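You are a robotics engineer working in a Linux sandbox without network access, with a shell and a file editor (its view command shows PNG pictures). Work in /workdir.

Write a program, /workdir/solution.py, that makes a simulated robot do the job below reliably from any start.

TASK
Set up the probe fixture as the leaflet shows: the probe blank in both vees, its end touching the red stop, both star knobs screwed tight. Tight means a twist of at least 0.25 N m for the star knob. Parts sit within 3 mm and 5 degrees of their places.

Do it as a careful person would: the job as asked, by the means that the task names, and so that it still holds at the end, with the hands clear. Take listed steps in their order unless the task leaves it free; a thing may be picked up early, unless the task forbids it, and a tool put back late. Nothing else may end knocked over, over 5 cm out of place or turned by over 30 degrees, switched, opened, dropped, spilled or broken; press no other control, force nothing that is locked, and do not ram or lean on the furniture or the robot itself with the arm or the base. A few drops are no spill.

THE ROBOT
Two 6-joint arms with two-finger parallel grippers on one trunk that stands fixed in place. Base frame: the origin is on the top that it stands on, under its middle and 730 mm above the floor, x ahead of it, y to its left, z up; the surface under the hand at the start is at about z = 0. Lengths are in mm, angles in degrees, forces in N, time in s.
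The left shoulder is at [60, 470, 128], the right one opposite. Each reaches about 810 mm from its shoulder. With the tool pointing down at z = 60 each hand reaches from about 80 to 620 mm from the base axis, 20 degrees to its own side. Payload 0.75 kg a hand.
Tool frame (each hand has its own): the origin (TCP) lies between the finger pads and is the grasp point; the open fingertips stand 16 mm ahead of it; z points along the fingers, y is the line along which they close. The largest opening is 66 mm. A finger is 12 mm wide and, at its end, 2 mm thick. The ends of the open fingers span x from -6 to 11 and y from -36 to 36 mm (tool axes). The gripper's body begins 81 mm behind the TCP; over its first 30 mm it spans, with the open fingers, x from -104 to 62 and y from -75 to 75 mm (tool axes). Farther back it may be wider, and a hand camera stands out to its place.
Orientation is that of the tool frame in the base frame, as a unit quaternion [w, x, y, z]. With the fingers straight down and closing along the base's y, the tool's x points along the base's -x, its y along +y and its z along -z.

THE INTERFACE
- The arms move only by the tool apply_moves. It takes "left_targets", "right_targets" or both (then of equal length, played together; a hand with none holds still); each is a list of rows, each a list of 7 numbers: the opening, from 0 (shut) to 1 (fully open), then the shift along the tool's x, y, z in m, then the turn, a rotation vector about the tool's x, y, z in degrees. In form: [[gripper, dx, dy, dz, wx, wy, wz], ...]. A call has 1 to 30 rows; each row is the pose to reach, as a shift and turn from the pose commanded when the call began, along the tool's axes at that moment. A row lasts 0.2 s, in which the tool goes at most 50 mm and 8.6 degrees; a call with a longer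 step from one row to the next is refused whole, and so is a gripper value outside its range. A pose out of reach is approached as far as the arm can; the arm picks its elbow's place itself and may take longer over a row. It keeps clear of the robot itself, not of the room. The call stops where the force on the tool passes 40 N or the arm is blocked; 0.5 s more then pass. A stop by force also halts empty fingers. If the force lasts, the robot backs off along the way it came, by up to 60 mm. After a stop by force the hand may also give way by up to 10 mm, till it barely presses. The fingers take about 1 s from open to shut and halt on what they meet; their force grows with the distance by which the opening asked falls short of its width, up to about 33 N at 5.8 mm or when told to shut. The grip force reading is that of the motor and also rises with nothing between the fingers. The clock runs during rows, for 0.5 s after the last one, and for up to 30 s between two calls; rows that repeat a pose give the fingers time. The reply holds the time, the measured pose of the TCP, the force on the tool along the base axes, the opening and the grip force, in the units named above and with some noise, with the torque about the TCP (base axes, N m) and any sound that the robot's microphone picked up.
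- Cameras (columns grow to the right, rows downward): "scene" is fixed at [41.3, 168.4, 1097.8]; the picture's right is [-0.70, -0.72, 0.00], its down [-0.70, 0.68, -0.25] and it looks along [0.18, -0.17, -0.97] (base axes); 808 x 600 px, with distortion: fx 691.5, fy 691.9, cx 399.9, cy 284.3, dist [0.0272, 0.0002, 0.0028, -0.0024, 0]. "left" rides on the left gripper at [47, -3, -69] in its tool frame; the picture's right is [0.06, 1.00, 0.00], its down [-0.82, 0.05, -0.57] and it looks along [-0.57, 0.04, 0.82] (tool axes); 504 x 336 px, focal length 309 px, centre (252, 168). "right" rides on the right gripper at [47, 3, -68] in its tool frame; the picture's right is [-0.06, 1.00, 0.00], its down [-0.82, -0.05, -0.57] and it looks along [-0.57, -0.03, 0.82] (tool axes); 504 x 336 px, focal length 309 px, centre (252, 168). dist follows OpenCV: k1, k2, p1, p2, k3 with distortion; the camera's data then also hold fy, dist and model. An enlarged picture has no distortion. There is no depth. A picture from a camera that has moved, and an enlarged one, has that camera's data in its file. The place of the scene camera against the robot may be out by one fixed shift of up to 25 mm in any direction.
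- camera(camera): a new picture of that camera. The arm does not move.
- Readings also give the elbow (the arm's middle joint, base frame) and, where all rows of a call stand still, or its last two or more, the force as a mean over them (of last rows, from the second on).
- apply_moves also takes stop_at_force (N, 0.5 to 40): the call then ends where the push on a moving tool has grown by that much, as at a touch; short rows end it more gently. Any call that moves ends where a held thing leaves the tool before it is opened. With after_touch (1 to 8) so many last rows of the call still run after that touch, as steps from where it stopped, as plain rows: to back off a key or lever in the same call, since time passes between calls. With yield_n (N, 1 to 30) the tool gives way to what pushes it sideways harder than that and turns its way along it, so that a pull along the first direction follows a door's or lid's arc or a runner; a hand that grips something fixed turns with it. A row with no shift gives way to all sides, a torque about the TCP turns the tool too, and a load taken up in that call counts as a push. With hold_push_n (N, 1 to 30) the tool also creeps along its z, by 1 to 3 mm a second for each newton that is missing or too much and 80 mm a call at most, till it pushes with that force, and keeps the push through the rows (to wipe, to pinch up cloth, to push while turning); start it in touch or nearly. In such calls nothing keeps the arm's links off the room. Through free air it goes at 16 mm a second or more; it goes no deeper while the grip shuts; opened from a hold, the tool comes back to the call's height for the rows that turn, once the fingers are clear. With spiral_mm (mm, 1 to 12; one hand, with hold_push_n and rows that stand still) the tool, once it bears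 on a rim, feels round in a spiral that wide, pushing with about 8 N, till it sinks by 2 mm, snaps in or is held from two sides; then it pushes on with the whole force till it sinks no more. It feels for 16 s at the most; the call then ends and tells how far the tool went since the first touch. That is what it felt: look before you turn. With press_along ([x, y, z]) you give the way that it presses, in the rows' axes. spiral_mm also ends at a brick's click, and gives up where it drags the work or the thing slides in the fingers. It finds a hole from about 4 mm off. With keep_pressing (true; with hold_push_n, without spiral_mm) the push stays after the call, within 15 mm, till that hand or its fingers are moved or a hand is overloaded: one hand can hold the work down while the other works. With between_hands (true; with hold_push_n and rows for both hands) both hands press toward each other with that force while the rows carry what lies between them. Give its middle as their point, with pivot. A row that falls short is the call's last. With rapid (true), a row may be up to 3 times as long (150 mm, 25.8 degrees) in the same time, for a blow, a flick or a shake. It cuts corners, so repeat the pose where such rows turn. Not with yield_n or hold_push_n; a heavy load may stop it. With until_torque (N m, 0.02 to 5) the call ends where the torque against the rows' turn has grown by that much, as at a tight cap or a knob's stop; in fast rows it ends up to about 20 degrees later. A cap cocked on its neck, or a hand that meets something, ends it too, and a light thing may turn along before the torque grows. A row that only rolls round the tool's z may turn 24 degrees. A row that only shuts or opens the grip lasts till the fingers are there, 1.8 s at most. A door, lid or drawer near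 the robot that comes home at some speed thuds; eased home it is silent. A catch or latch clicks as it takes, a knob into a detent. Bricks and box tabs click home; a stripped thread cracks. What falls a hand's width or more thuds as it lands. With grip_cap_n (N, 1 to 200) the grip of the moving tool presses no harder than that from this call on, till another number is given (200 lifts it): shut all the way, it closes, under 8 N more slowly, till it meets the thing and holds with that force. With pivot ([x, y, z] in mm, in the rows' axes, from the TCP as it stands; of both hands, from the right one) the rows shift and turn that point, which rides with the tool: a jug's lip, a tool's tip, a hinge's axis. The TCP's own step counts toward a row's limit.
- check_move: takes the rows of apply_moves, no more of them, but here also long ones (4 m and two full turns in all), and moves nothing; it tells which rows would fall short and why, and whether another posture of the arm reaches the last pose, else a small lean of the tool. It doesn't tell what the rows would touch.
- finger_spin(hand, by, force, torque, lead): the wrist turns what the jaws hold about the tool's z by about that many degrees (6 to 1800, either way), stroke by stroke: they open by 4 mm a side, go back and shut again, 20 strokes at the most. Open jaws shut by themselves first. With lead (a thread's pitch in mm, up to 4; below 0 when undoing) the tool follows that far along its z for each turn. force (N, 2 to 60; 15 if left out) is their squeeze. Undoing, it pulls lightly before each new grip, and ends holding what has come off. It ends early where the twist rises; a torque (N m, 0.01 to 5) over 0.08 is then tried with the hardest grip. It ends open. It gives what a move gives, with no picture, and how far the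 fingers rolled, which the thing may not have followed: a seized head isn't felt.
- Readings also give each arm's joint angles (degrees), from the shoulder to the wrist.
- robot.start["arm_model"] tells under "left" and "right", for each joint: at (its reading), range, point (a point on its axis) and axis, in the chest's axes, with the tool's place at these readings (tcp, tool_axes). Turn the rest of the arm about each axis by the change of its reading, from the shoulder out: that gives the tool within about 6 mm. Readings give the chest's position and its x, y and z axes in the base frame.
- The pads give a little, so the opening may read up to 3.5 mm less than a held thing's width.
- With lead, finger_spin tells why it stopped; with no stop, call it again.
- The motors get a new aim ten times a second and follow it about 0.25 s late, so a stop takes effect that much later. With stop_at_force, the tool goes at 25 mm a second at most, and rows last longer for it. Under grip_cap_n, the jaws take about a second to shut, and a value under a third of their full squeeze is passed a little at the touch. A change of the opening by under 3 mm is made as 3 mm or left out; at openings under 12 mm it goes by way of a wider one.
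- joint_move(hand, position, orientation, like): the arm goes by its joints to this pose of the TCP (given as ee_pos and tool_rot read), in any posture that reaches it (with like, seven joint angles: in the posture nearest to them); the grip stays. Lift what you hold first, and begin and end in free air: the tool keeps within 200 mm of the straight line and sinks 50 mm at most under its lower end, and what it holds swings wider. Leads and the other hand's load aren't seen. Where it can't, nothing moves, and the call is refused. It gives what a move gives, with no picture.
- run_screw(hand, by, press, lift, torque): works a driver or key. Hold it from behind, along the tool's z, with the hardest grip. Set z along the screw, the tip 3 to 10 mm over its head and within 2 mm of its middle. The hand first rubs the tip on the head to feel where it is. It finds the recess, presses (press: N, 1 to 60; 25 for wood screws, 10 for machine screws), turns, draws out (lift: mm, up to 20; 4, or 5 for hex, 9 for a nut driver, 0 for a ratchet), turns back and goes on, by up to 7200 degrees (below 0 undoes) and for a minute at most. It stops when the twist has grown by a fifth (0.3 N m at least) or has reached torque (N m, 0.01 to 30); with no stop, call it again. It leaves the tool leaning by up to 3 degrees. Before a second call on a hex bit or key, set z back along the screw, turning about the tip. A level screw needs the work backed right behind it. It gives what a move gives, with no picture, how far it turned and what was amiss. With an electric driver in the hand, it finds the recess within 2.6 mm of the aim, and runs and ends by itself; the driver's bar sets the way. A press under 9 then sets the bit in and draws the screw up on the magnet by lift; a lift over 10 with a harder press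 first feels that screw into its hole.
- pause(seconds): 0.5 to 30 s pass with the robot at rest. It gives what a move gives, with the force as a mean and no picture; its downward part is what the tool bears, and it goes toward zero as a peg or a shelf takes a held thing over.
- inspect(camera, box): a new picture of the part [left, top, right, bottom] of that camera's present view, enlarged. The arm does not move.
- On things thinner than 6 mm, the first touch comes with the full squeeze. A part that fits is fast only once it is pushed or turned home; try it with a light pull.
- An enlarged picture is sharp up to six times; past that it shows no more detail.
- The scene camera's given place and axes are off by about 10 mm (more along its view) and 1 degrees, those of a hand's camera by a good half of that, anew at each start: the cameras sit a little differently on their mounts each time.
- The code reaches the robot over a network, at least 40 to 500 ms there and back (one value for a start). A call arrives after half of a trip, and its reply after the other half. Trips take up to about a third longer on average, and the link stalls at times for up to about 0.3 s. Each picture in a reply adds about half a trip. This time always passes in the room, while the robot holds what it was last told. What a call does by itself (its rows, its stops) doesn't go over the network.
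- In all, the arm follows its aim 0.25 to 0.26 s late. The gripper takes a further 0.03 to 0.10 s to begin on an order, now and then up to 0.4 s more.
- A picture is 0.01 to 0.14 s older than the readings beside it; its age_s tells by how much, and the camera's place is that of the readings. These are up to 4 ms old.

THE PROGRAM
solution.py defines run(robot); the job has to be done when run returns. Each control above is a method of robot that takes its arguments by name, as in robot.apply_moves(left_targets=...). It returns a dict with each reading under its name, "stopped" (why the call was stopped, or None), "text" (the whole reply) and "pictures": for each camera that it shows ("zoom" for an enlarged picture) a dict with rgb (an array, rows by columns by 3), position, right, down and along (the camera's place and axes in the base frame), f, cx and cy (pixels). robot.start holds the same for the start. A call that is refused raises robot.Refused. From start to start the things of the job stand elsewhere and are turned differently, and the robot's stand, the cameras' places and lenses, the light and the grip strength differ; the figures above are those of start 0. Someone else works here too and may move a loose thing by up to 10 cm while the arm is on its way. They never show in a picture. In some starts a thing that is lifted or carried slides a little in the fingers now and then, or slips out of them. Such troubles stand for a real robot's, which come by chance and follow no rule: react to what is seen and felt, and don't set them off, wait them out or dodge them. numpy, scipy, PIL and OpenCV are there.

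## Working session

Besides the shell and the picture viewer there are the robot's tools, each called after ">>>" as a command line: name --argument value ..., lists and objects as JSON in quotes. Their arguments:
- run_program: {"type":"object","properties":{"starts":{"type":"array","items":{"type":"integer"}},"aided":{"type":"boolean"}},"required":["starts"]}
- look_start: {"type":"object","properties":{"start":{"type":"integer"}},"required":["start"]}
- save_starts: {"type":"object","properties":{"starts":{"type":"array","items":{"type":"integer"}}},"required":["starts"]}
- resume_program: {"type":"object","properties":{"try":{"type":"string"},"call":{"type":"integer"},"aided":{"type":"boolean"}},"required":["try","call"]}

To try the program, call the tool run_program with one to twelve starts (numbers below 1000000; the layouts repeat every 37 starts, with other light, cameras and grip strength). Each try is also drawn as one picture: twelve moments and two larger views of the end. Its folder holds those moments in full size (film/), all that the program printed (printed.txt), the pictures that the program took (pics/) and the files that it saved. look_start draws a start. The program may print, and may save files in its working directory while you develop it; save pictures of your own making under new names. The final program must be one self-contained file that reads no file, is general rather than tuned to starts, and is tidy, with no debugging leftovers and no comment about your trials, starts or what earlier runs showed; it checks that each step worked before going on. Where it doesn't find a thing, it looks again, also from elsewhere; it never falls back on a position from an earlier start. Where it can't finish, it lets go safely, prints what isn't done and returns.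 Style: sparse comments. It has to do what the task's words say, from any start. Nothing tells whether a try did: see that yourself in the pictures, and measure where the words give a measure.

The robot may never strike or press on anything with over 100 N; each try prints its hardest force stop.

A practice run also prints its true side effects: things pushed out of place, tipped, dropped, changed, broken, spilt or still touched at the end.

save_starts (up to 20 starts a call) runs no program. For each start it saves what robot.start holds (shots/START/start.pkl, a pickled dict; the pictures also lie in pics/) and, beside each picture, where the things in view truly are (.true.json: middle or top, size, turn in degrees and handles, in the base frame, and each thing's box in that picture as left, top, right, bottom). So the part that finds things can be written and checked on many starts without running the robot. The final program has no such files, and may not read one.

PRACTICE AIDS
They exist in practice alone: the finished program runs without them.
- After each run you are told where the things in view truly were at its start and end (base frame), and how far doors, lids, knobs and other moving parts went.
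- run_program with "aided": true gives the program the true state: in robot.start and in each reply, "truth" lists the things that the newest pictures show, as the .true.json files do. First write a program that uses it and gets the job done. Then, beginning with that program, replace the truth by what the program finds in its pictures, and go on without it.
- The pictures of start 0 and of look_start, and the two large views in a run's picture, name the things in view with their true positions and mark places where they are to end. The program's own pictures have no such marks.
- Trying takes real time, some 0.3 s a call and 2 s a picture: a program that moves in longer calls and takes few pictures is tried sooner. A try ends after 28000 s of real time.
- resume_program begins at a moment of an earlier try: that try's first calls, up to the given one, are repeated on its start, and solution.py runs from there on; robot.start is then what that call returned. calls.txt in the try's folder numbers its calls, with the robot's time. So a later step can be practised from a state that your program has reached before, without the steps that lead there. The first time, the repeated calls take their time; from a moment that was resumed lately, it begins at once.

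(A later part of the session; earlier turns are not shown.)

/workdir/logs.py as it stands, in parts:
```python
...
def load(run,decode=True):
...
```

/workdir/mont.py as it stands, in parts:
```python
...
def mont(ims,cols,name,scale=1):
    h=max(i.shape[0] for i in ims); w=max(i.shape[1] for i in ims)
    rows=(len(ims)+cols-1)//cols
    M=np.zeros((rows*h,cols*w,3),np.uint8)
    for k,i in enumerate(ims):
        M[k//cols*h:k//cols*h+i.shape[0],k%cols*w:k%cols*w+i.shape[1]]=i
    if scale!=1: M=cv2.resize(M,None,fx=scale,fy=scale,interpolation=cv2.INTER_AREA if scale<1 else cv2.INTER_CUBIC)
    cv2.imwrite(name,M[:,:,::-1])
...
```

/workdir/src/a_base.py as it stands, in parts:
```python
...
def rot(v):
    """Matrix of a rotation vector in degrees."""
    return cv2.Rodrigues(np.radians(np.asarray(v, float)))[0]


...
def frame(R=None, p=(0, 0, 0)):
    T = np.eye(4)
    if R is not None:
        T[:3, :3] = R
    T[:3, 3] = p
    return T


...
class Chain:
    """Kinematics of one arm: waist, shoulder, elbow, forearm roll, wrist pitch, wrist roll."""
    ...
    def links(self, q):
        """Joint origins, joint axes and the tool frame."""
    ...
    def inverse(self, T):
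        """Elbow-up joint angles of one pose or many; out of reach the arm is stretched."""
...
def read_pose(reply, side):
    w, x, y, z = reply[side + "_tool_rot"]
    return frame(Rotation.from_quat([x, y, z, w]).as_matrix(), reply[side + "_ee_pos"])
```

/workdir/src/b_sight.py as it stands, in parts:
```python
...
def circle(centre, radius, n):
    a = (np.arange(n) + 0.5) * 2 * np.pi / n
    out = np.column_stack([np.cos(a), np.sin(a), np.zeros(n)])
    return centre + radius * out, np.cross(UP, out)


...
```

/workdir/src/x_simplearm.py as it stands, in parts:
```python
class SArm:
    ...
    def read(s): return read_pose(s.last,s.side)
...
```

```bash
cd /workdir; cat src/dev.py src/x_exp3.py; cat logs.py mont.py dims.py | head -120
```

```text
import pickle as _pk
class Rec:
    def __init__(s, robot):
        s.r=robot; s.start=robot.start; s.Refused=robot.Refused; s.n=0; s.truth={}
        s.f=open('log.pkl','wb'); s.put('start',{},robot.start)
    def put(s,name,kw,r):
        for t in r.get('truth',[]) if s.n<70 else []: s.truth[t['name'],tuple(t['centre'])]=t
        d={k:v for k,v in r.items() if k!='pictures'}
        d['pictures']={c:{a:(cv2.imencode('.png',b)[1] if a=='rgb' else b) for a,b in p.items()} for c,p in r.get('pictures',{}).items()}
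        _pk.dump((s.n,name,kw,d),s.f); s.f.flush()
    def note(s,name,**kw):
        _pk.dump((s.n,'note:'+name,kw,{}),s.f); s.f.flush()
    def __getattr__(s,name):
        def call(**kw):
            s.n+=1
            r=getattr(s.r,name)(**kw); s.put(name,kw,r); return r
        return call


SURVEY=[(260,300,90,-10),(460,340,60,-10),(140,140,0,-10),(260,60,0,-10),(220,220,-90,-10),(420,220,-90,-10),(480,380,-120,-10),(330,470,-120,-10),(340,140,-175,-10),(340,380,-175,-25)]
def spread(*s): return np.diag(np.array(s,float)**-2)
class Job:
    def __init__(s,robot):
        s.robot=robot; s.arms={h:Arm(robot,h) for h in ('left','right')}
        s.cal=Calibration({h:a.rig for h,a in s.arms.items()}); s.parts=[]; s.views=[]
        s.logf=open('log.txt','w')
    def log(s,*a):
        print('%d|%.0f'%(s.robot.n,max(x.reply['time_s'] for x in s.arms.values())),*a,file=s.logf,flush=True)
    def terrain(s,without=None):
        t=Terrain(); G=t.grid()
        t.height[:]=np.where(abs(G[...,1]-8)<235,np.clip((G[...,0]-510)*1.38,0,270),0)
        for name,m in s.cal.marks.items():
            if m.place is None: continue
            t.height[m.covers(G)]=m.top
            for sh,T in FURNISHINGS[name]: t.add(sh,m.T@T)
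        for a in s.arms.values():
            r=np.linalg.norm((G-a.chain.shoulder)[...,:2],axis=-1); t.height[r<100]=20; t.height[r<62]=130
        t.height[np.linalg.norm(G[...,:2],axis=-1)<50]=500
        for p in s.parts:
            if p is not without: t.add(p.kind.shape,p.T)
        return t
    def travel(s,arm,T,terrain,load=np.zeros((0,3)),rest=2):
        arm.follow(route(arm,terrain,T,load),rest=rest)
    def park(s,arm):
        sg=np.sign(arm.chain.shoulder[1]); arm.grip=1; s.travel(arm,frame(tool_axes(0),[330,420*sg,200]),s.terrain(),rest=0)
    def survey(s):
        t=s.terrain()
        for a in s.arms.values(): s.park(a)
        for h,a in s.arms.items():
            sg=np.sign(a.chain.shoulder[1]); V=[]
            for x,y,yaw,lean in SURVEY:
                T=frame(tool_axes(yaw*sg,lean),[x,y*sg,200])
                if not np.isfinite(posture_cost(a,T)): s.log('skip',x,y); continue
                s.travel(a,T,t); V.append(a.look())
            learn_mat_colour(V)
            s.cal.marks[h].search(V,(230,470),sorted((sg*150,sg*450)),range(-24,25,3)); s.cal.settle(V,(40,25,14,8,4)); s.views+=V
            s.park(a)
        V=s.views; P=s.cal.marks['plate']; P.search(V,(150,470),(-170,220),range(0,180,4)); s.cal.settle(V,(20,10,6))
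        d=[]
        for k in range(2):
            P.place[2]+=180; X=apply(P.T,np.c_[HOLES,np.full(8,20)])
            d.append(np.mean(np.concatenate([(v.tones(v.project(X))[:,0])[v.clear(v.project(X))] for v in V])))
        if d[0]<d[1]: P.place[2]+=180
        s.cal.settle(V,(4,3,2)); t=s.terrain()
        for h,a in s.arms.items():
            W=[]
            for T in viewpoints(a,t,apply(P.T,[0,0,20]),190,3): s.travel(a,T,t); W.append(a.look())
            for T in viewpoints(a,t,apply(s.cal.marks[h].T,[-70,-70*np.sign(a.chain.shoulder[1]),9]),150,2): s.travel(a,T,t); W.append(a.look())
            s.cal.settle(W,(5,3,2)); s.views+=W
            F=[W[-1]]
            for w in (36,10): a.open_to(w); a.send([a.aim]); F.append(a.look())
            F.append(a.look(apply(a.pose,FINGERTIP),30))
            s.log('fingers',a.rig.locate_fingers(F)); s.park(a)
        s.log('misfit',[s.cal.misfit(s.views,n) for n in s.cal.marks],P.place)
    def refit(s,part,reaches=(2,1.2,.8,.6)):
        T=fit_pose(part.kind.shape,part.T,part.views[-4:],reaches,spread(.1,.1,10,3,3,1) if part.level and part.kind is not BLANK else spread(5,5,5,3,3,3))
        s.log('  refit',part.kind.name,T[:3,3]-part.T[:3,3],T[:3,3]); part.T=T
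        s.robot.note('fit',kind=part.kind.name,T=T,cam=part.views[-1].T)
    def inhand(s,arm,part,H):
        v=arm.look(apply(arm.pose@H,part.kind.shape.centre),min(2.2*part.kind.shape.radius,90)); v.set_pose(arm.rig.mount)
        H2=fit_pose(part.kind.shape,H,[v],(2,1.2,.8,.5),spread(1,2,1,1.5,.5,1.5))
        c=part.kind.point; s.log('  inhand',apply(H2,c)-apply(H,c),rotvec(H2[:3,:3]@H[:3,:3].T),'w',arm.width)
        s.robot.note('fit',kind=part.kind.name,T=H2,T0=H,cam=arm.rig.mount); return H2
    def state(s,arm,tool,point,tag):
        r=arm.reply; s.log('   ',tag,arm.error(tool,point),rotvec(arm.pose[:3,:3]@tool[:3,:3].T),'F',r[arm.side+'_ft_force'],'lag',arm.q-arm.aim,'w',arm.width,r['stopped'] or '')
    def install(s,part,seat,offset=0,method='plain'):
        kind=part.kind; arm=s.arms[kind.side]; full=s.terrain()
        for T in viewpoints(arm,full,part.centre,160,2):
            arm.grip=1; s.travel(arm,T,full); part.views.append(arm.look(part.centre,2*kind.shape.radius+30))
        s.refit(part,(5,4,3,2,1.2,.8,.6))
        t=s.terrain(part); goal=s.cal.marks['plate'].T@seat
        take=tool_costs(arm,t,(part.T@kind.likenesses)[None]@kind.grasps[:,None],kind.widths+14,45)
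        put=tool_costs(arm,t,(goal@kind.likenesses)[None]@kind.grasps[:,None],kind.widths+8,kind.entry+20)
        total=take.min(1)+put.min(1)+kind.flaws; g=total.argmin(); G=kind.grasps[g]
        s.log(kind.name,'cost',total[g],'lean',angle_between(G[:3,2],-UP),method,offset)
        if not np.isfinite(total[g]): return
        part.T=part.T@kind.likenesses[take[g].argmin()]
        arm.grip=min(1,(kind.widths[g]+14)/66)
        tool=part.T@G; s.travel(arm,shifted(tool,retreat(tool)*45),full)
        part.views.append(arm.look(part.centre,2*kind.shape.radius+16)); s.refit(part); tool=part.T@G
        arm.slide(shifted(tool,retreat(tool)*22)); s.state(arm,shifted(tool,retreat(tool)*22),FINGERTIP,'22')
        arm.correct(shifted(tool,retreat(tool)*14)); arm.correct(shifted(tool,retreat(tool)*6)); arm.settle(tool,across=.5,height=.6); s.state(arm,tool,FINGERTIP,'grasp')
        part.views.append(arm.look(part.centre,2*kind.shape.radius+16)); s.refit(part)
        arm.open_to(0); s.state(arm,tool,FINGERTIP,'shut')
        H=inv(arm.pose)@part.T; H[1,3]-=apply(H,apply(G,FINGERTIP-[0,0,4]))[1]
        H=s.inhand(arm,part,H)
        arm.slide(shifted(arm.pose,UP*45),rest=2); H=s.inhand(arm,part,H)
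        put=tool_costs(arm,t,(goal@kind.likenesses@inv(H))[None],kind.widths[g:g+1]+8,kind.entry+20)[0]; Lk=kind.likenesses[put.argmin()]
        tool=goal@Lk@inv(H)
        s.travel(arm,shifted(tool,UP*(kind.entry+20)),t,apply(H,kind.shape.skin[::17]))
        v=arm.look(); s.views.append(v); s.cal.measure([v],2,t.hides); s.cal.solve(.5,1); s.log('  misfit',s.cal.misfit([v],'plate'))
        H=s.inhand(arm,part,H)
        goal=s.cal.marks['plate'].T@seat; tool=shifted(goal@Lk@inv(H),[offset,0,0]); point=apply(H,kind.point)
        arm.correct(shifted(tool,UP*(kind.entry+12)),point); arm.correct(shifted(tool,UP*(kind.entry+7)),point)
        ok=arm.settle(shifted(tool,UP*(kind.entry+3)),point,across=.25); s.state(arm,tool,point,'hover %s'%ok)
        arm.look(apply(arm.pose,point),40); s.robot.note('fit',kind=kind.name,T=arm.pose@H,cam=arm.rig.camera_pose(arm.q),plate=s.cal.marks['plate'].T)
        if kind is KNOB:
            for k in range(3): arm.advance(-UP*3); s.state(arm,tool,point,'down')
            for k in range(6):
                r=s.robot.finger_spin(hand=arm.side,by=1800,lead=1.25,torque=.4); arm.take(r); arm.aim=arm.q; arm.grip=arm.width/66
                s.state(arm,tool,point,'spin'); s.log([l for l in r['text'].split('\n') if not l.startswith(('left_','right_','chest'))])
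                arm.look(apply(arm.pose,point),60)
                if r['stopped']: break
        elif method=='plain':
            left=kind.entry+3+6
            while left>0:
                d=min(left,4 if kind.entry<20 else 6); left-=d
                st=arm.advance(-UP*d); s.state(arm,tool,point,'down')
                if st: break
        elif method=='touch':
            arm.advance(-UP*(kind.entry+12),pace=2,stop_at_force=8); s.state(arm,tool,point,'touch')
        elif method=='spiral':
            arm.advance(-UP*3); s.state(arm,tool,point,'down')
            r=s.robot.apply_moves(**{arm.side+'_targets':[[arm.grip,0,0,0,0,0,0]]*10},hold_push_n=12,spiral_mm=4,press_along=(arm.pose[:3,:3].T@-UP).tolist())
            arm.take(r); arm.aim=arm.q; s.state(arm,tool,point,'spiral'); s.log([l for l in r['text'].split('\n') if not l.startswith(('left_','right_','chest'))])
        if kind is not KNOB:
            s.inhand(arm,part,H)
            arm.open_to(kind.widths[g]+8); s.state(arm,tool,point,'open')
        arm.slide(shifted(arm.pose,UP*50),rest=2)
        part.T=goal@Lk; part.views=[arm.look(part.centre,2*kind.shape.radius+20)]; s.refit(part); part.seat=seat
def run(robot):
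    np.set_printoptions(suppress=True,linewidth=220,precision=2)
    robot=Rec(robot); J=Job(robot); J.survey()
    truth=robot.truth; pl=[t for t in truth.values() if t['name']=='tooling plate'][0]
    G=J.cal.marks['plate'].T@inv(frame(rot([0,0,pl['yaw']]),[*pl['centre'][:2],0]))
    N={'dowel pin':PIN,'heel post':POST,'end stop':STOP,'height setter':SETTER,'thick washer':WASHER,'dowelled vee block':VEE,'strap clamp':STRAP,'star knob':KNOB,'probe blank':BLANK}
    for t in truth.values():
        k=N.get(t['name'])
        if k is None: continue
        R=G[:3,:3]@rot([0,0,t['yaw']])@rot([0,90 if k is BLANK else t['tilt'],0])
        J.parts.append(Part(k,frame(R,apply(G,t['centre'])-R@k.shape.centre),t['tilt']==0))
    last=None
    for kind in STEPS:
        if last and last!=kind.side: J.park(J.arms[last])
        last=kind.side
        for i,(p,seat) in enumerate(zip([p for p in J.parts if p.kind is kind and p.level],kind.seats)):
            o,m=0,'plain'
            if kind is PIN: o,m=[(0,'plain'),(1,'plain'),(2.5,'spiral'),(0,'touch')][i]
            J.install(p,seat,o,m)
    J.park(J.arms[last])
import pickle,cv2,glob
def load(run,decode=True):
    d=sorted(glob.glob(f'/workdir/runs/{run}*'))[0]
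    out=[]
    with open(d+'/log.pkl','rb') as f:
        while True:
            try: e=pickle.load(f)
            except Exception: break
            if decode:
                for p in e[3].get('pictures',{}).values(): p['rgb']=cv2.imdecode(p['rgb'],cv2.IMREAD_UNCHANGED)
            out.append(e)
    return out
import pickle,sys,numpy as np,cv2
def mont(ims,cols,name,scale=1):
    h=max(i.shape[0] for i in ims); w=max(i.shape[1] for i in ims)
    rows=(len(ims)+cols-1)//cols
    M=np.zeros((rows*h,cols*w,3),np.uint8)
    for k,i in enumerate(ims):
        M[k//cols*h:k//cols*h+i.shape[0],k%cols*w:k%cols*w+i.shape[1]]=i
    if scale!=1: M=cv2.resize(M,None,fx=scale,fy=scale,interpolation=cv2.INTER_AREA if scale<1 else cv2.INTER_CUBIC)
    cv2.imwrite(name,M[:,:,::-1])
from PIL import Image
def L(p): return np.array(Image.open(p).convert('RGB'))
if __name__=='__main__':
    a=sys.argv[1:]; cols=int(a[0]); sc=float(a[1])
    mont([L(p) for p in a[2:]],cols,'/workdir/tmp/m.png',sc)
from cal1 import *
import sys
def mk(kind,p):
    if kind=='pin': r,c,h=p; return turned([(r-c,0),(r,c),(r,h-c),(r-c,h)])
    if kind=='post': a,b,rn,c,R,h=p; return turned([(4-c,0),(4,c),(4,a),(R,a),(R,b),(rn,b),(rn,h-c),(rn-c,h)])
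    if kind=='stop': a,c,c2,R,h=p; return turned([(4-c,0),(4,c),(4,a),(R,a),(R,h-c2),(R-c2,h)])
    if kind=='setter': a,b,rc,n,R,h=p; return turned([(3.2,0),(4,.8),(4,a),(R,a),(R,b),(4,b),(4,n),(rc,n),(rc,h)])
    if kind=='washer': R,ri=p; return turned([(R,0),(R,4)],[(ri,4)])
    if kind=='vee': g,d,y,r,w,l=p; return block(w,[(-l,22),(-g,22),(0,22-d),(g,22),(l,22)],[(-y,r),(y,r)])
    if kind=='strap': n,t,y1,r1,y2,r2,w,l=p; return block(w,[(-l,t),(n,11),(l,11)],[(y1,r1),(y2,r2)])
    if kind=='knob': rh,a,b,c,R,d,rt,ro,ri=p; return turned([(rh,0),(rh,a),(rt,a,d*.5),(R,b,d),(R,c,d),(rt,25,d*.5)],[(ro,25),(ri,25)],7)
P0={'pin':[4,.8,30],'post':[12,35,3,.8,8,43],'stop':[12,.8,1,10,44],'setter':[12,26,7,27.5,12,34.5],'washer':[11,4.5],'vee':[4,4,17,5,28,26],'strap':[-23,6,4,4.8,36,3.6,22,45],'knob':[9,11,14,22,20,2.5,15,6.3,4.3]}
NAME={'dowel pin':'pin','heel post':'post','end stop':'stop','height setter':'setter','thick washer':'washer','dowelled vee block':'vee','strap clamp':'strap','star knob':'knob','probe blank':'probe'}
def gauge(C,tr):
    return C.marks['plate'].T@inv(frame(rot([0,0,tr[0]['yaw']]),[*tr[0]['centre'][:2],0]))
def escore(shape,T,views,tol=.5):
    s=0
    for v in views:
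        J,r,e,l=match_edges(shape,T,v,1.0); s+=(l*(ramp(e,.04,.25)*np.exp(-(r/tol)**2)-.25)).sum()
    return s
def draw(v,shape,T,im=None,col=(0,255,255)):
    im=v.rgb.copy() if im is None else im
    X,_,o=shape.edges(apply(inv(T),v.eye))
    for u in v.project(apply(T,X)): cv2.circle(im,tuple(np.round(np.clip(u,-9e3,9e3)*16).astype(int).tolist()),12,col,-1,16,4)
    return im
def crop(v,im,p,half=30,size=300):
    u=v.project(p); h=half*v.scale(p); k=size/2/h
    return cv2.warpAffine(im,np.array([[k,0,size/2-k*u[0]],[0,k,size/2-k*u[1]]]),(size,size),flags=cv2.INTER_CUBIC)
if __name__=='__main__':
  inst={k:[] for k in P0}
  for st in ALL:
    C,S,tr=cached(st); G=gauge(C,tr)
    for t in tr:
        k=NAME.get(t['name'])
        if k not in P0 or (st==11 and t['centre'][1]>0) or t['tilt'] not in (0,90,180): continue
        V=[x['v'] for x in S if x['tag']=='close' and x['zoom'] and x['thing']==t]
        if len(V)<2 or (t['tilt']==0 and sum(i[3]==0 for i in inst[k])>=14): continue
        sh=mk(k,P0[k]); best=(-1e9,None)
        Rs=[rot([0,0,t['yaw']+a])@rot([t['tilt'],0,0]) for a in ((0,17,34) if k=='knob' and t['tilt']!=90 else (0,180) if k=='strap' else (0,) if t['tilt']!=90 else range(0,360,20))]
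        for R in Rs:
          for dx in ((0,0,0),(2,0,0),(-2,0,0),(0,2,0),(0,-2,0))[:1 if len(Rs)>5 else 5]:
            T=frame(R,apply(G,t['centre'])+dx-R@sh.centre); T[2,3]+=-.3*(t['tilt']==0)*0
            T=fit_pose(sh,T,V,(4,3,2,1.2,.8),np.diag(np.array([.3,.3,10,3,3,1.])**-2)); s=escore(sh,T,V)
            if s>best[0]: best=(s,T)
        inst[k].append([V,best[1],st,t['tilt'],best[0]])
  pickle.dump(inst,open('tmp/inst.pkl','wb'))
  print({k:len(v) for k,v in inst.items()})
```

```bash
cd /workdir; ls runs/008_start18 runs/008_start18/film | head -40; sed -n 156,192p runs/008_start18/log.txt | cut -c1-130; cat runs/008_start18/printed.txt | tail -30 | cut -c1-250
```

```text
runs/008_start18:
calls.txt
film
film.png
log.pkl
log.txt
pics
printed.txt
solution.py

runs/008_start18/film:
00_0s.png
01_36s.png
02_77s.png
03_114s.png
04_159s.png
05_224s.png
06_363s.png
07_497s.png
08_652s.png
09_763s.png
10_942s.png
11_1112s.png
407|514     hover False [-0.85 -0.41 13.25] [ 0.11  0.62 -0.43] F [3.4, 6.3, -0.5] lag [ 0.05  1.89 -0.73 -0.86  0.37  0.07] w 18.
409|516     down [-0.69 -0.34 10.05] [ 0.25  0.82 -0.38] F [-1.4, -1.7, 0.6] lag [-0.07  0.79 -0.92 -0.55  0.53 -0.12] w 18.5 
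410|517     down [-0.47  0.06  9.76] [ 0.4   0.78 -0.37] F [0.4, 1.4, 1.4] lag [-0.09  0.62 -1.28 -0.49  0.91 -0.14] w 18.5 
411|518     down [-0.58 -0.34  6.87] [ 0.42  0.79 -0.46] F [-0.9, -0.1, 0.6] lag [-0.1   0.44 -1.14 -0.5   0.94 -0.06] w 18.5 
412|519     down [-0.61 -0.1   4.97] [ 0.5   0.83 -0.35] F [-0.7, -0.5, 1.4] lag [-0.13  0.37 -1.4  -0.37  1.23 -0.22] w 18.5 
413|520     down [-0.31 -0.03  0.6 ] [ 0.63  0.65 -0.45] F [-0.3, 0.7, 11.2] lag [-0.1   0.2  -0.96 -0.5   0.75 -0.08] w 18.5 
414|521     down [-0.31 -0.03  0.6 ] [ 0.63  0.65 -0.45] F [-0.9, 0.2, 10.4] lag [-0.1   0.16 -1.07 -0.5   0.91 -0.08] w 18.5 
415|521   inhand [0.   0.09 0.04] [-0.12  0.08  0.05] w 18.5
416|524     open [0.06 0.21 1.51] [ 0.67  0.52 -0.3 ] F [-0.1, -1.0, -0.5] lag [-0.11  0.13 -1.16 -0.53  0.92 -0.23] w 28.6 
418|525   refit end stop [ 0.12 -0.16  0.55] [400.41  65.21   8.55]
422|532   refit heel post [ 0.96  0.91 -1.61] [ 422.59 -190.91    7.74]
422|532 heel post cost 0.026823847660840498 lean 0.0 plain 0
424|537   refit heel post [ 0.06 -0.03  0.02] [ 422.66 -190.94    7.76]
425|538     22 [0.78 1.27 8.01] [ 0.82 -0.14 -0.4 ] F [2.0, 0.5, 1.1] lag [ 0.03 -0.2  -0.78 -0.54  0.5   0.27] w 30.0 
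434|548     grasp [-1.28  0.12  0.08] [ 0.11  0.58 -0.35] F [-0.9, -1.2, -2.0] lag [-0.    1.45  0.27 -0.58  0.11  0.4 ] w 30.0 
435|548   refit heel post [-0.    0.02  0.02] [ 422.65 -190.92    7.79]
436|550     shut [-1.    0.36  0.57] [ 0.32  0.65 -0.35] F [0.8, 0.6, 0.3] lag [-0.1   1.43  0.2  -0.35  0.13  0.21] w 14.6 
437|550   inhand [-0.14 -0.    0.49] [-0.17  0.34 -0.  ] w 14.6
439|551   inhand [-0.23  0.03  0.63] [-0.1   0.39  0.01] w 14.6
441|556   misfit (np.float64(0.4408196115933195), 30)
442|556   inhand [-0.05  0.    0.09] [0.01 0.04 0.  ] w 14.6
451|566     hover False [ 0.48 -2.12 12.48] [-0.61 -0.18  0.48] F [2.3, 5.3, -0.3] lag [-0.35  1.95 -0.41 -0.46  0.24  0.16] w 14.
453|567     down [ 0.22 -1.7  11.39] [-0.26 -0.25  0.49] F [2.0, 4.3, 0.1] lag [-0.34  1.53 -0.28 -0.38  0.19  0.13] w 14.6 
454|568     down [-0.09 -0.51 10.11] [ 0.04 -0.43  0.49] F [0.7, 4.4, 0.6] lag [-0.23  1.25 -0.36 -0.41  0.2   0.25] w 14.6 
455|570     down [-0.44  0.01  8.12] [ 0.24 -0.54  0.5 ] F [0.1, 2.5, 0.9] lag [-0.15  0.99 -0.33 -0.44  0.21  0.33] w 14.6 
456|571     down [-0.4   0.08  7.63] [ 0.34 -0.6   0.66] F [-1.5, 0.7, 1.3] lag [-0.15  0.66 -0.49 -0.45  0.58  0.18] w 14.6 
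457|572     down [-0.24 -0.21  4.35] [ 0.54 -0.72  0.67] F [0.8, 0.7, 1.4] lag [-0.17  0.4  -0.19 -0.48  0.32  0.16] w 14.6 
458|573     down [-0.31 -0.04  3.76] [ 0.64 -0.78  0.67] F [0.1, 0.8, 1.2] lag [-0.15  0.3  -0.12 -0.49  0.22  0.18] w 14.6 
459|573   inhand [0.06 0.06 0.05] [-0.18  0.12 -0.  ] w 14.6
460|574     open [-0.31 -0.15  3.46] [ 0.64 -0.78  0.67] F [1.1, 0.7, 1.5] lag [-0.15  0.31 -0.06 -0.49  0.16  0.18] w 24.5 
462|576   refit heel post [-0.03 -0.02  0.48] [256.19 -35.97   8.48]
466|583   refit heel post [ 1.6   0.96 -0.93] [ 376.09 -212.53    8.42]
466|583 heel post cost 0.3794322528865248 lean 9.999999999999975 plain 0
468|587   refit heel post [ 0.    0.02 -0.14] [ 376.09 -212.52    8.28]
469|589     22 [1.14 1.11 5.47] [ 0.65 -0.17 -0.4 ] F [0.8, -0.3, 1.8] lag [-0.02 -0.47 -0.48 -0.55  0.29  0.17] w 30.0 
478|598     grasp [ 0.9  -0.8  -0.84] [-0.39 -0.43  0.64] F [3.6, 1.5, -0.1] lag [-0.28  1.19 -0.63 -0.37  0.36 -0.2 ] w 30.0 
479|598   refit heel post [-0.02  0.08 -0.1 ] [ 376.07 -212.43    8.18]
```

View /workdir/runs/008_start18/film.png

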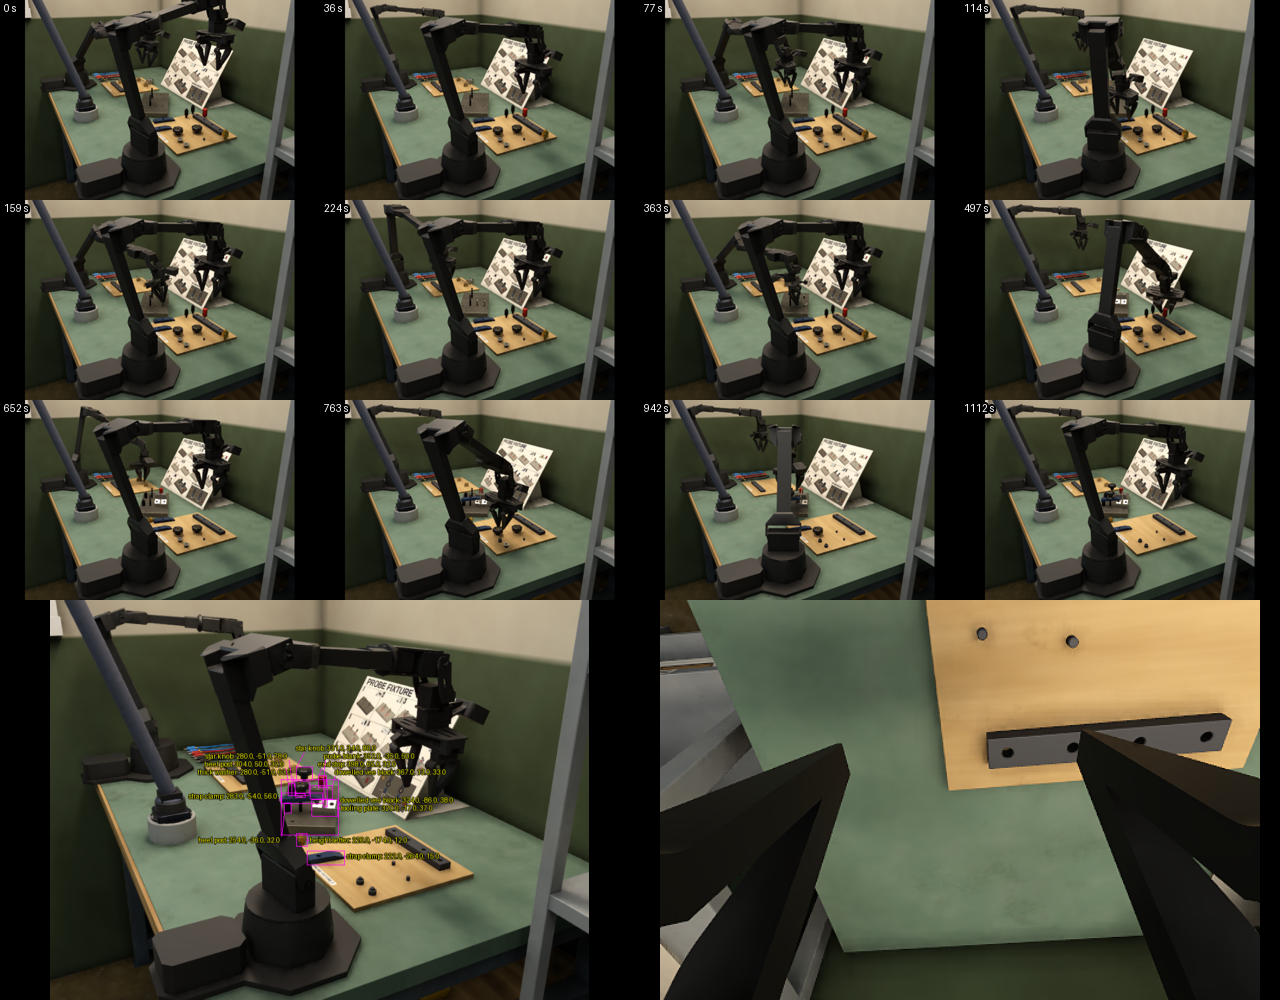

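```bash
cd /workdir; cat > an19.py <<'E'
from logs import *; from mont import mont
import numpy as np
L=load('008_start18')
ims=[]
for n,name,kw,d in L:
    if name=='inspect' and n in (114,121,124,158,165,168,202,205,208,239,241,244,279,287,290,324,332,335,364,371,374):
        im=d['pictures']['zoom']['rgb'].copy(); cv2.putText(im,str(n),(5,25),0,1,(255,255,0),2); ims.append(cv2.resize(im,(420,280),interpolation=cv2.INTER_AREA)); print(n,im.shape,end=';')
mont(ims,3,'tmp/m.png')
E
python an19.py
```

```text
114 (336, 504, 3);121 (336, 504, 3);124 (336, 504, 3);158 (336, 504, 3);165 (336, 504, 3);168 (336, 504, 3);202 (336, 504, 3);205 (336, 504, 3);208 (336, 504, 3);239 (336, 504, 3);241 (336, 504, 3);244 (336, 504, 3);279 (336, 504, 3);287 (336, 504, 3);290 (336, 504, 3);324 (336, 504, 3);332 (336, 504, 3);335 (336, 504, 3);364 (336, 504, 3);371 (336, 504, 3);374 (336, 504, 3);
```

View /workdir/tmp/m.png

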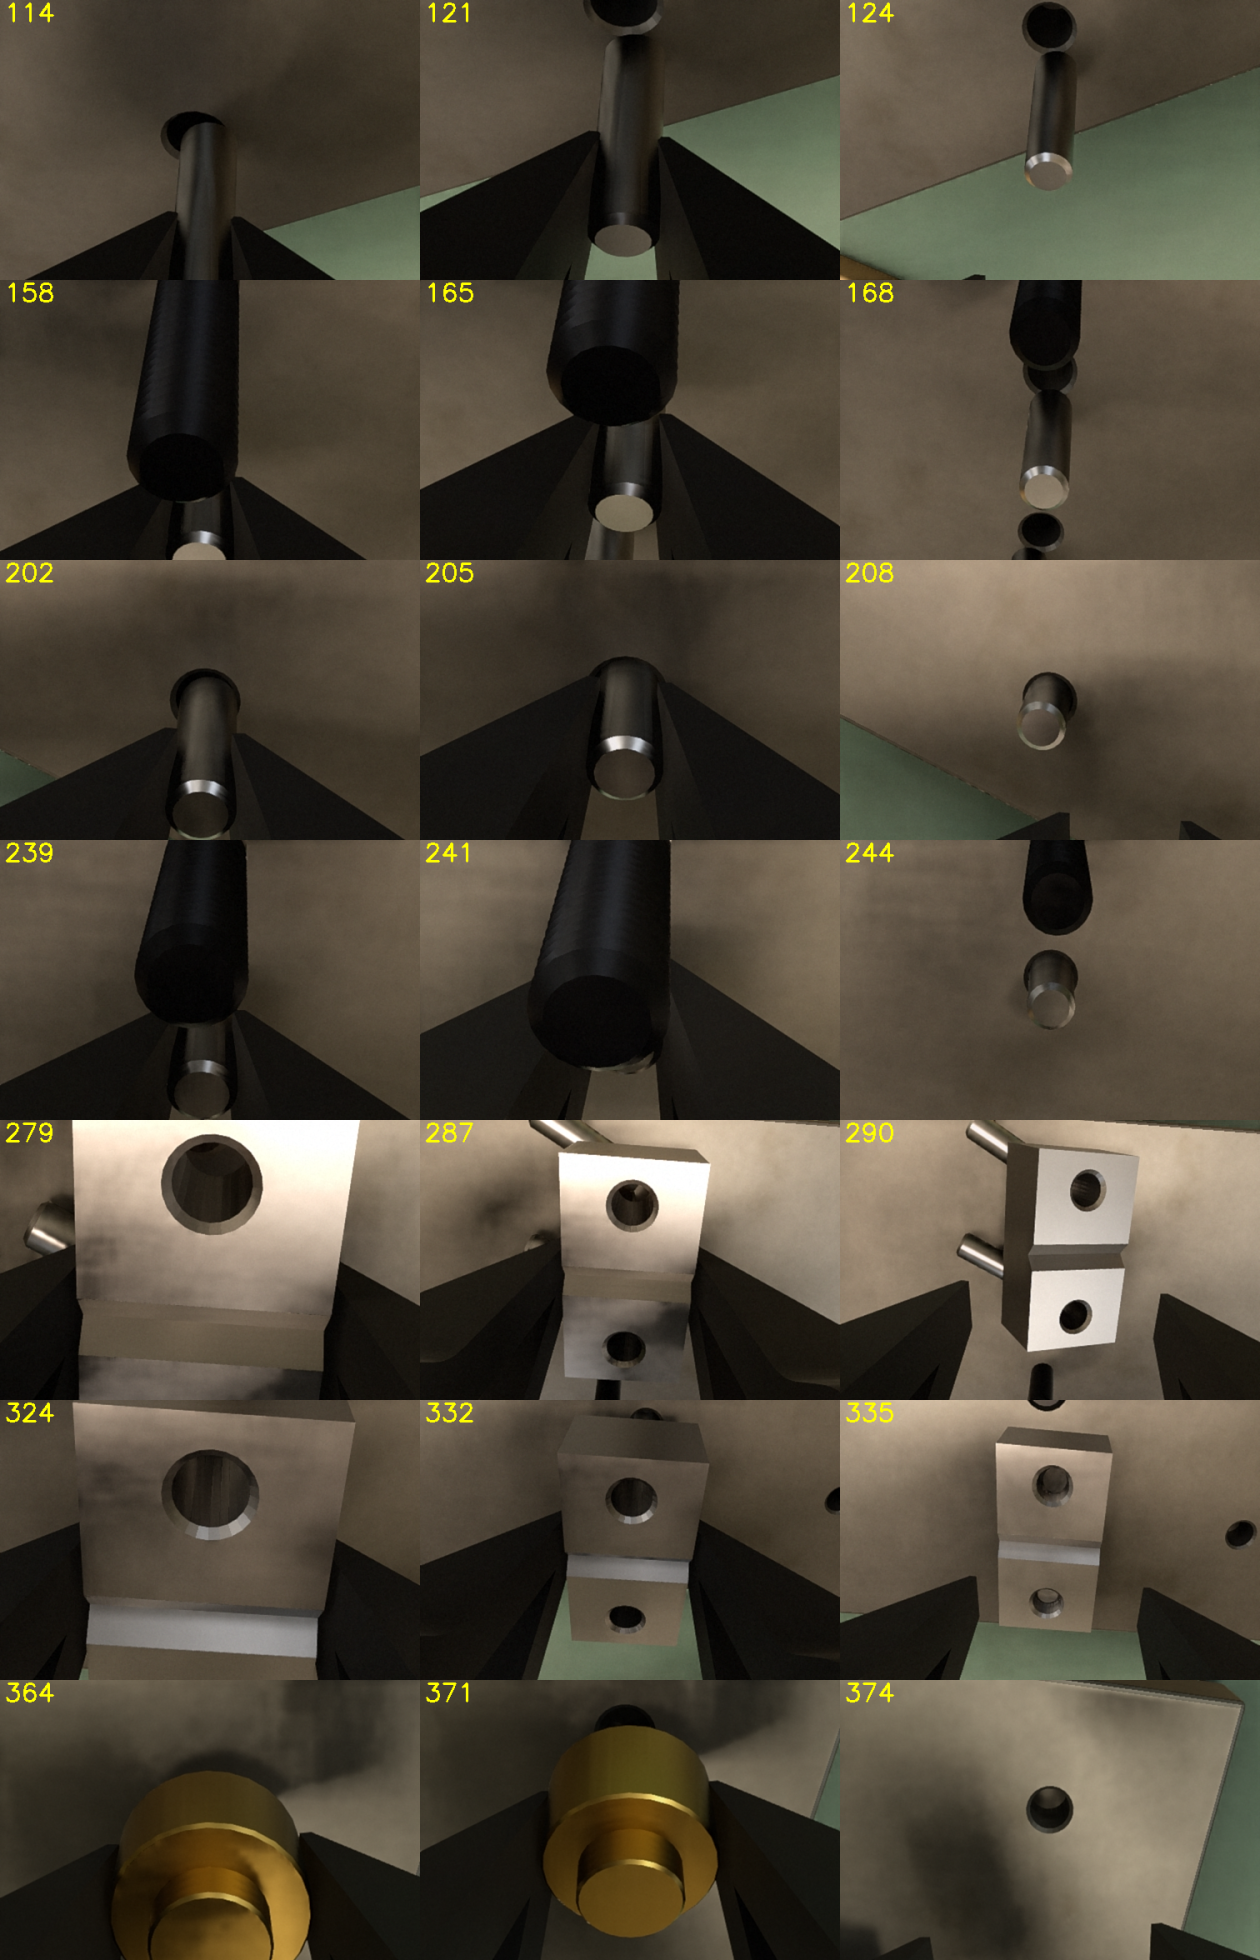

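```bash
cd /workdir; cat > an20.py <<'E'
from logs import *
import numpy as np,sys
exec(open('src/a_base.py').read())
np.set_printoptions(suppress=True,linewidth=220,precision=2,floatmode='fixed',sign=' ')
def trace(run):
    L=load(run,False); st=L[0][3]
    ch={h:Chain(st['arm_model'][h],np.array(st['chest position'])) for h in ('left','right')}
    cmd={h:read_pose(st,h) for h in ch}; out=[]
    for n,name,kw,d in L[1:]:
        if name.startswith('note'): continue
        for h in ch:
            rows=kw.get(h+'_targets'); P=[]
            if rows:
                P=[cmd[h]@frame(rot(r[4:]),np.array(r[1:4])*1000) for r in rows]; cmd[h]=P[-1]
            if h+'_ee_pos' not in d: continue
            if (rows or kw.get('hand')==h) and (d.get('stopped') or name!='apply_moves' or 'spiral_mm' in kw): cmd[h]=read_pose(d,h)
            out.append(dict(n=n,name=name,h=h,t=d['time_s'],aim=ch[h].inverse(cmd[h]),q=ch[h].inverse(read_pose(d,h)),J=np.array(d[h+'_joint angles'])[[0,1,3,4,5,6]],rows=[ch[h].inverse(p) for p in P],F=d[h+'_ft_force'],pos=np.array(d[h+'_ee_pos']),cmd=cmd[h],kw=kw,d=d))
    return ch,out
if __name__=='__main__':
    ch,T=trace(sys.argv[1]); h=sys.argv[2]
    for a,b in zip(sys.argv[3::2],sys.argv[4::2]):
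        last=None
        for e in T:
            if e['h']==h and int(a)<=e['n']<=int(b):
                if last: print(e['n'],'%.1f'%(e['t']-last['t']),e['name'][:3],len(e['rows']),'da',e['aim']-last['aim'],'dq',e['q']-last['q'],'lag',e['q']-e['aim'])
                else: print('q',e['q'])
                last=e
E
python an20.py 008_start18 left 101 122 145 158
```

```text
q [-66.14  42.69  55.73   4.21  59.70  -5.59]
105 1.8 app 4 da [ 2.23  0.81  0.61 -2.68  0.00  2.96] dq [ 2.04  1.08  0.12 -2.74  0.20  2.71] lag [-0.10 -0.94  0.06  0.04 -0.39 -0.23]
106 1.0 app 2 da [-0.61  0.06  0.82  1.69 -1.39  0.00] dq [-0.42  0.06  0.75  1.54 -1.03  0.06] lag [ 0.08 -0.94 -0.01 -0.11 -0.03 -0.17]
107 1.0 app 2 da [ 0.61  0.19  0.49 -1.46 -0.34 -0.60] dq [ 0.39  0.52  0.27 -1.31 -0.03 -0.11] lag [-0.14 -0.61 -0.22  0.05  0.29  0.32]
108 1.4 app 4 da [-0.57 -1.59  0.22  1.47 -0.31 -0.00] dq [-0.33 -0.06  0.29  1.10 -0.33 -0.43] lag [ 0.10  0.92 -0.15 -0.32  0.28 -0.11]
109 1.2 app 3 da [ 0.55 -0.14 -0.96 -1.26 -0.00  0.67] dq [ 0.25  0.01 -0.48 -0.72  0.07  0.27] lag [-0.20  1.07  0.33  0.22  0.35 -0.51]
110 1.2 app 3 da [ 0.00 -0.12  1.24  0.00 -0.00 -0.00] dq [ 0.03 -0.08  0.60 -0.07 -0.44  0.04] lag [-0.17  1.11 -0.31  0.15 -0.08 -0.47]
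111 1.0 app 2 da [ 0.00 -0.07 -1.10 -0.00  1.00 -0.00] dq [ 0.00 -0.08 -0.25  0.01  0.91  0.06] lag [-0.17  1.10  0.55  0.16 -0.17 -0.41]
112 1.1 app 2 da [-0.39  0.00  0.94  0.00 -1.17  0.00] dq [-0.12 -0.09  0.14  0.00 -0.90  0.15] lag [ 0.10  1.00 -0.25  0.16  0.09 -0.27]
113 1.0 app 2 da [ 0.49  0.00 -1.00 -0.00  0.99  0.00] dq [ 0.33  0.03 -0.05 -0.22  0.54  0.46] lag [-0.06  1.04  0.69 -0.06 -0.36  0.19]
115 1.1 app 2 da [-0.00  0.21  0.40  0.01 -1.16 -0.02] dq [-0.01 -0.01 -0.09  0.02 -0.31 -0.12] lag [-0.06  0.82  0.20 -0.04  0.49  0.09]
116 1.2 app 3 da [-0.00  0.20  0.40  0.01 -0.60 -0.02] dq [ 0.03 -0.02  0.01 -0.06 -0.57  0.10] lag [-0.03  0.59 -0.19 -0.12  0.53  0.21]
117 1.2 app 3 da [-0.00  0.20  0.40  0.01 -0.60 -0.02] dq [-0.03  0.01 -0.02  0.11 -0.35 -0.02] lag [-0.07  0.39 -0.61 -0.01  0.78  0.21]
118 1.0 app 2 da [-0.00  0.20  0.40  0.01 -0.60 -0.02] dq [-0.02 -0.07  0.32  0.10 -0.78 -0.11] lag [-0.08  0.12 -0.69  0.08  0.61  0.12]
119 1.0 app 2 da [-0.00  0.21  0.40  0.01 -0.60 -0.02] dq [ 0.01  0.05  0.28 -0.03 -0.48  0.01] lag [-0.07 -0.04 -0.81  0.03  0.73  0.15]
120 1.0 app 2 da [-0.00  0.16  0.29  0.01 -0.45 -0.02] dq [ 0.05 -0.04  0.24 -0.20 -0.43  0.28] lag [-0.02 -0.23 -0.86 -0.18  0.74  0.44]
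122 1.2 app 2 da [ 0.00  0.00  0.00  0.00  0.00  0.00] dq [-0.01  0.02  0.83  0.15 -0.85 -0.62] lag [-0.04 -0.22 -0.03 -0.04 -0.10 -0.18]
q [-68.27  47.76  45.39   7.21  78.84 -36.38]
149 1.6 app 3 da [ 1.36  0.43  0.10 -1.77 -0.00  1.26] dq [ 1.08  0.67  0.06 -1.46  0.09  0.59] lag [-0.17 -0.84  0.04  0.14  0.07 -0.33]
150 1.0 app 2 da [-0.51  0.00  0.58  1.32 -0.76  0.00] dq [-0.19  0.03  0.75  1.04 -0.99  0.08] lag [ 0.15 -0.81  0.21 -0.14 -0.16 -0.26]
151 1.0 app 2 da [ 0.47  0.10  0.39 -1.32 -0.44 -0.00] dq [ 0.22  0.04  0.05 -1.10 -0.14  0.23] lag [-0.10 -0.87 -0.14  0.08  0.14 -0.03]
152 1.0 app 2 da [-0.55  0.21  0.00  1.40 -0.00  0.00] dq [-0.22  0.37 -0.03  1.05  0.03 -0.03] lag [ 0.22 -0.70 -0.17 -0.27  0.16 -0.06]
153 1.2 app 3 da [ 0.47 -1.60  0.37 -1.27 -0.32 -0.00] dq [ 0.21 -0.00 -0.01 -0.67 -0.07  0.06] lag [-0.03  0.89 -0.55  0.34  0.42 -0.00]
154 1.0 app 2 da [-0.46 -0.05  0.09 -0.00  0.00  0.00] dq [-0.22 -0.04  0.20 -0.14 -0.17 -0.08] lag [ 0.21  0.90 -0.43  0.20  0.25 -0.08]
155 1.0 app 2 da [ 0.61 -0.11  0.07 -0.00 -0.00  0.00] dq [ 0.21 -0.03  0.05 -0.12  0.03  0.23] lag [-0.19  0.98 -0.46  0.08  0.29  0.15]
156 1.0 app 2 da [-0.52 -0.05 -0.00  1.02  0.00 -0.76] dq [-0.30 -0.14  0.64  0.73 -0.37 -0.83] lag [ 0.03  0.89  0.19 -0.20 -0.09  0.08]
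157 1.2 app 3 da [ 0.47 -0.27 -1.12  0.00 -0.00  0.86] dq [ 0.23  0.06 -0.77  0.25  0.13  0.60] lag [-0.21  1.22  0.54  0.04  0.04 -0.17]
```

```bash
cd /workdir; cat > plot.py <<'E'
import numpy as np,cv2
COL=[(200,0,0),(0,0,220),(0,150,0),(200,120,0),(150,0,150),(0,150,150),(0,0,0)]
def plot(series,size=(420,300),title='',line=False,xl=None,yl=None):
    W,H=size; im=np.full((H,W,3),255,np.uint8)
    xs=np.concatenate([np.asarray(s[0],float) for s in series]); ys=np.concatenate([np.asarray(s[1],float) for s in series])
    x0,x1=xl or (xs.min(),xs.max()+1e-6); y0,y1=yl or (ys.min(),ys.max()+1e-6)
    P=lambda x,y:(int(35+(x-x0)/(x1-x0)*(W-45)),int(H-20-(y-y0)/(y1-y0)*(H-40)))
    def ticks(a,b):
        s=10**np.floor(np.log10((b-a)/3)); s*=[1,2,5,10][int(np.searchsorted([1.5,3.5,7.5],(b-a)/4/s))]; return np.arange(np.ceil(a/s)*s,b,s)
    for t in ticks(x0,x1): cv2.line(im,P(t,y0),P(t,y1),(225,225,225)); cv2.putText(im,'%g'%round(t,4),(P(t,y0)[0]-8,H-5),0,.35,(0,0,0))
    for t in ticks(y0,y1): cv2.line(im,P(x0,t),P(x1,t),(225,225,225)); cv2.putText(im,'%g'%round(t,4),(2,P(x0,t)[1]+3),0,.35,(0,0,0))
    for k,s in enumerate(series):
        pts=[P(x,y) for x,y in zip(s[0],s[1])]
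        for i,p in enumerate(pts):
            cv2.circle(im,p,2,COL[k%7],-1)
            if line and i: cv2.line(im,pts[i-1],p,COL[k%7],1,16)
    cv2.putText(im,title,(40,13),0,.45,(0,0,0)); return im
E
cat > an21.py <<'E'
from an20 import *; from plot import plot; from mont import mont
ch,T=trace('008_start18'); ims=[]
for h in ('left','right'):
    R=[]; last=None
    for e in T:
        if e['h']!=h: continue
        if e['rows'] and last is not None and not e['d']['stopped'] and 'spiral_mm' not in e['kw']:
            o,a,P=ch[h].links(e['q']); F=np.array(e['F']); M=np.array(e['d'][h+'_ft_torque'])
            tau=(a*(np.cross((P[:3,3]-o)/1000,F)+M)).sum(1)
            R.append((e['q']-e['aim'],tau,e['q']-last['q'],e['d'][h+'_width']))
        last=e
    lag,tau,dq,w=map(np.array,zip(*R)); ok=np.abs(lag).max(1)<6
    for j in range(6):
        ims.append(plot([(lag[ok&m,j],tau[ok&m,j]) for m in (dq[:,j]>.2,dq[:,j]<-.2,abs(dq[:,j])<=.2)],title=f'{h} j{j} lag vs tau'))
mont(ims,3,'tmp/m.png')
E
python an21.py
```

```text
(no output)
```

View /workdir/tmp/m.png

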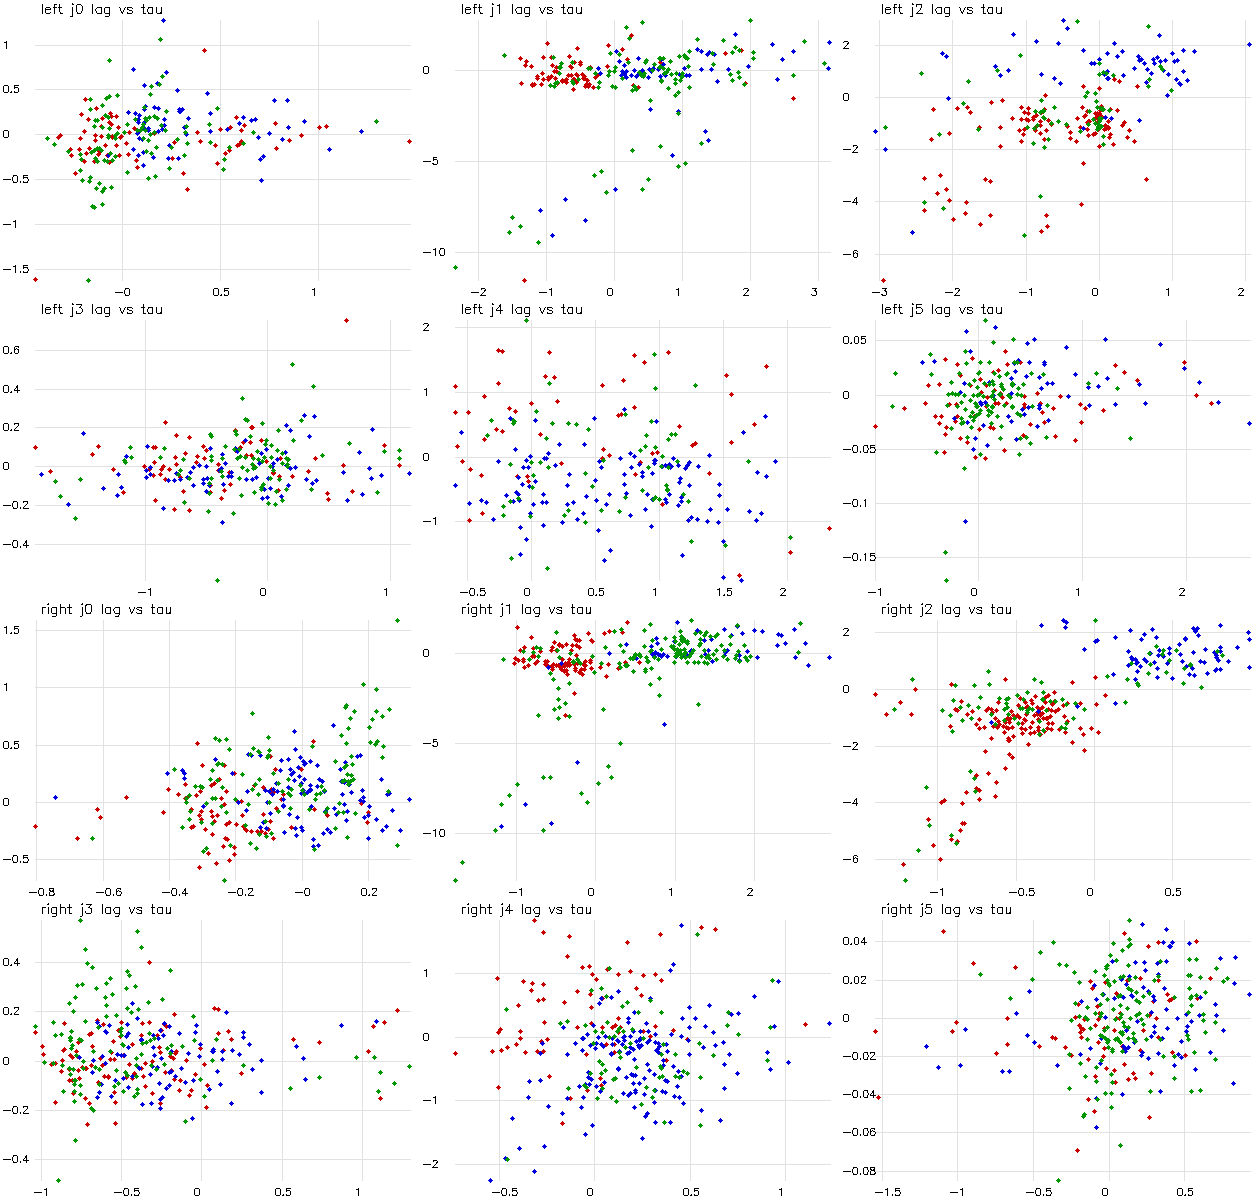

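```bash
cd /workdir; cat > an22.py <<'E'
from an20 import *; from plot import plot; from mont import mont
ch,T=trace('008_start18'); ims=[]
for h in ('left','right'):
    R=[]; last=None
    for e in T:
        if e['h']!=h: continue
        if e['d']['stopped'] and (e['rows'] or e['kw'].get('hand')==h): print(e['n'],e['d']['stopped'])
        if e['rows'] and last is not None and not e['d']['stopped'] and 'spiral_mm' not in e['kw']:
            R.append((e['q']-e['aim'],e['n'],e['q']-last['q'],e['J']-e['q']))
        last=e
    lag,n,dq,dJ=map(np.array,zip(*R)); ok=np.abs(lag).max(1)<6
    print(h,'J-q',dJ.mean(0),dJ.std(0))
    for j in (0,1,2,4):
        ims.append(plot([(n[ok&m],lag[ok&m,j]) for m in (dq[:,j]>.2,dq[:,j]<-.2,abs(dq[:,j])<=.2)],(640,280),title=f'{h} j{j} lag vs call'))
mont(ims,2,'tmp/m.png')
E
python an22.py
```

```text
240 stopped in row 18 (left hand): the force on the tool changed by as much as was asked; the commanded pose now lies on the row's line, as far along as the tool got
left J-q [ 91.17   0.02  -0.01   1.15   0.01 -34.23] [  42.07    0.05    0.08   15.22    0.09  139.34]
724 the twist at the wrist rose to the torque asked for
765 the grip shut on nothing
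right J-q [ 0.00  0.03 -0.04 -0.00  0.03 -0.04] [ 0.04  0.05  0.08  0.06  0.08  0.08]
```

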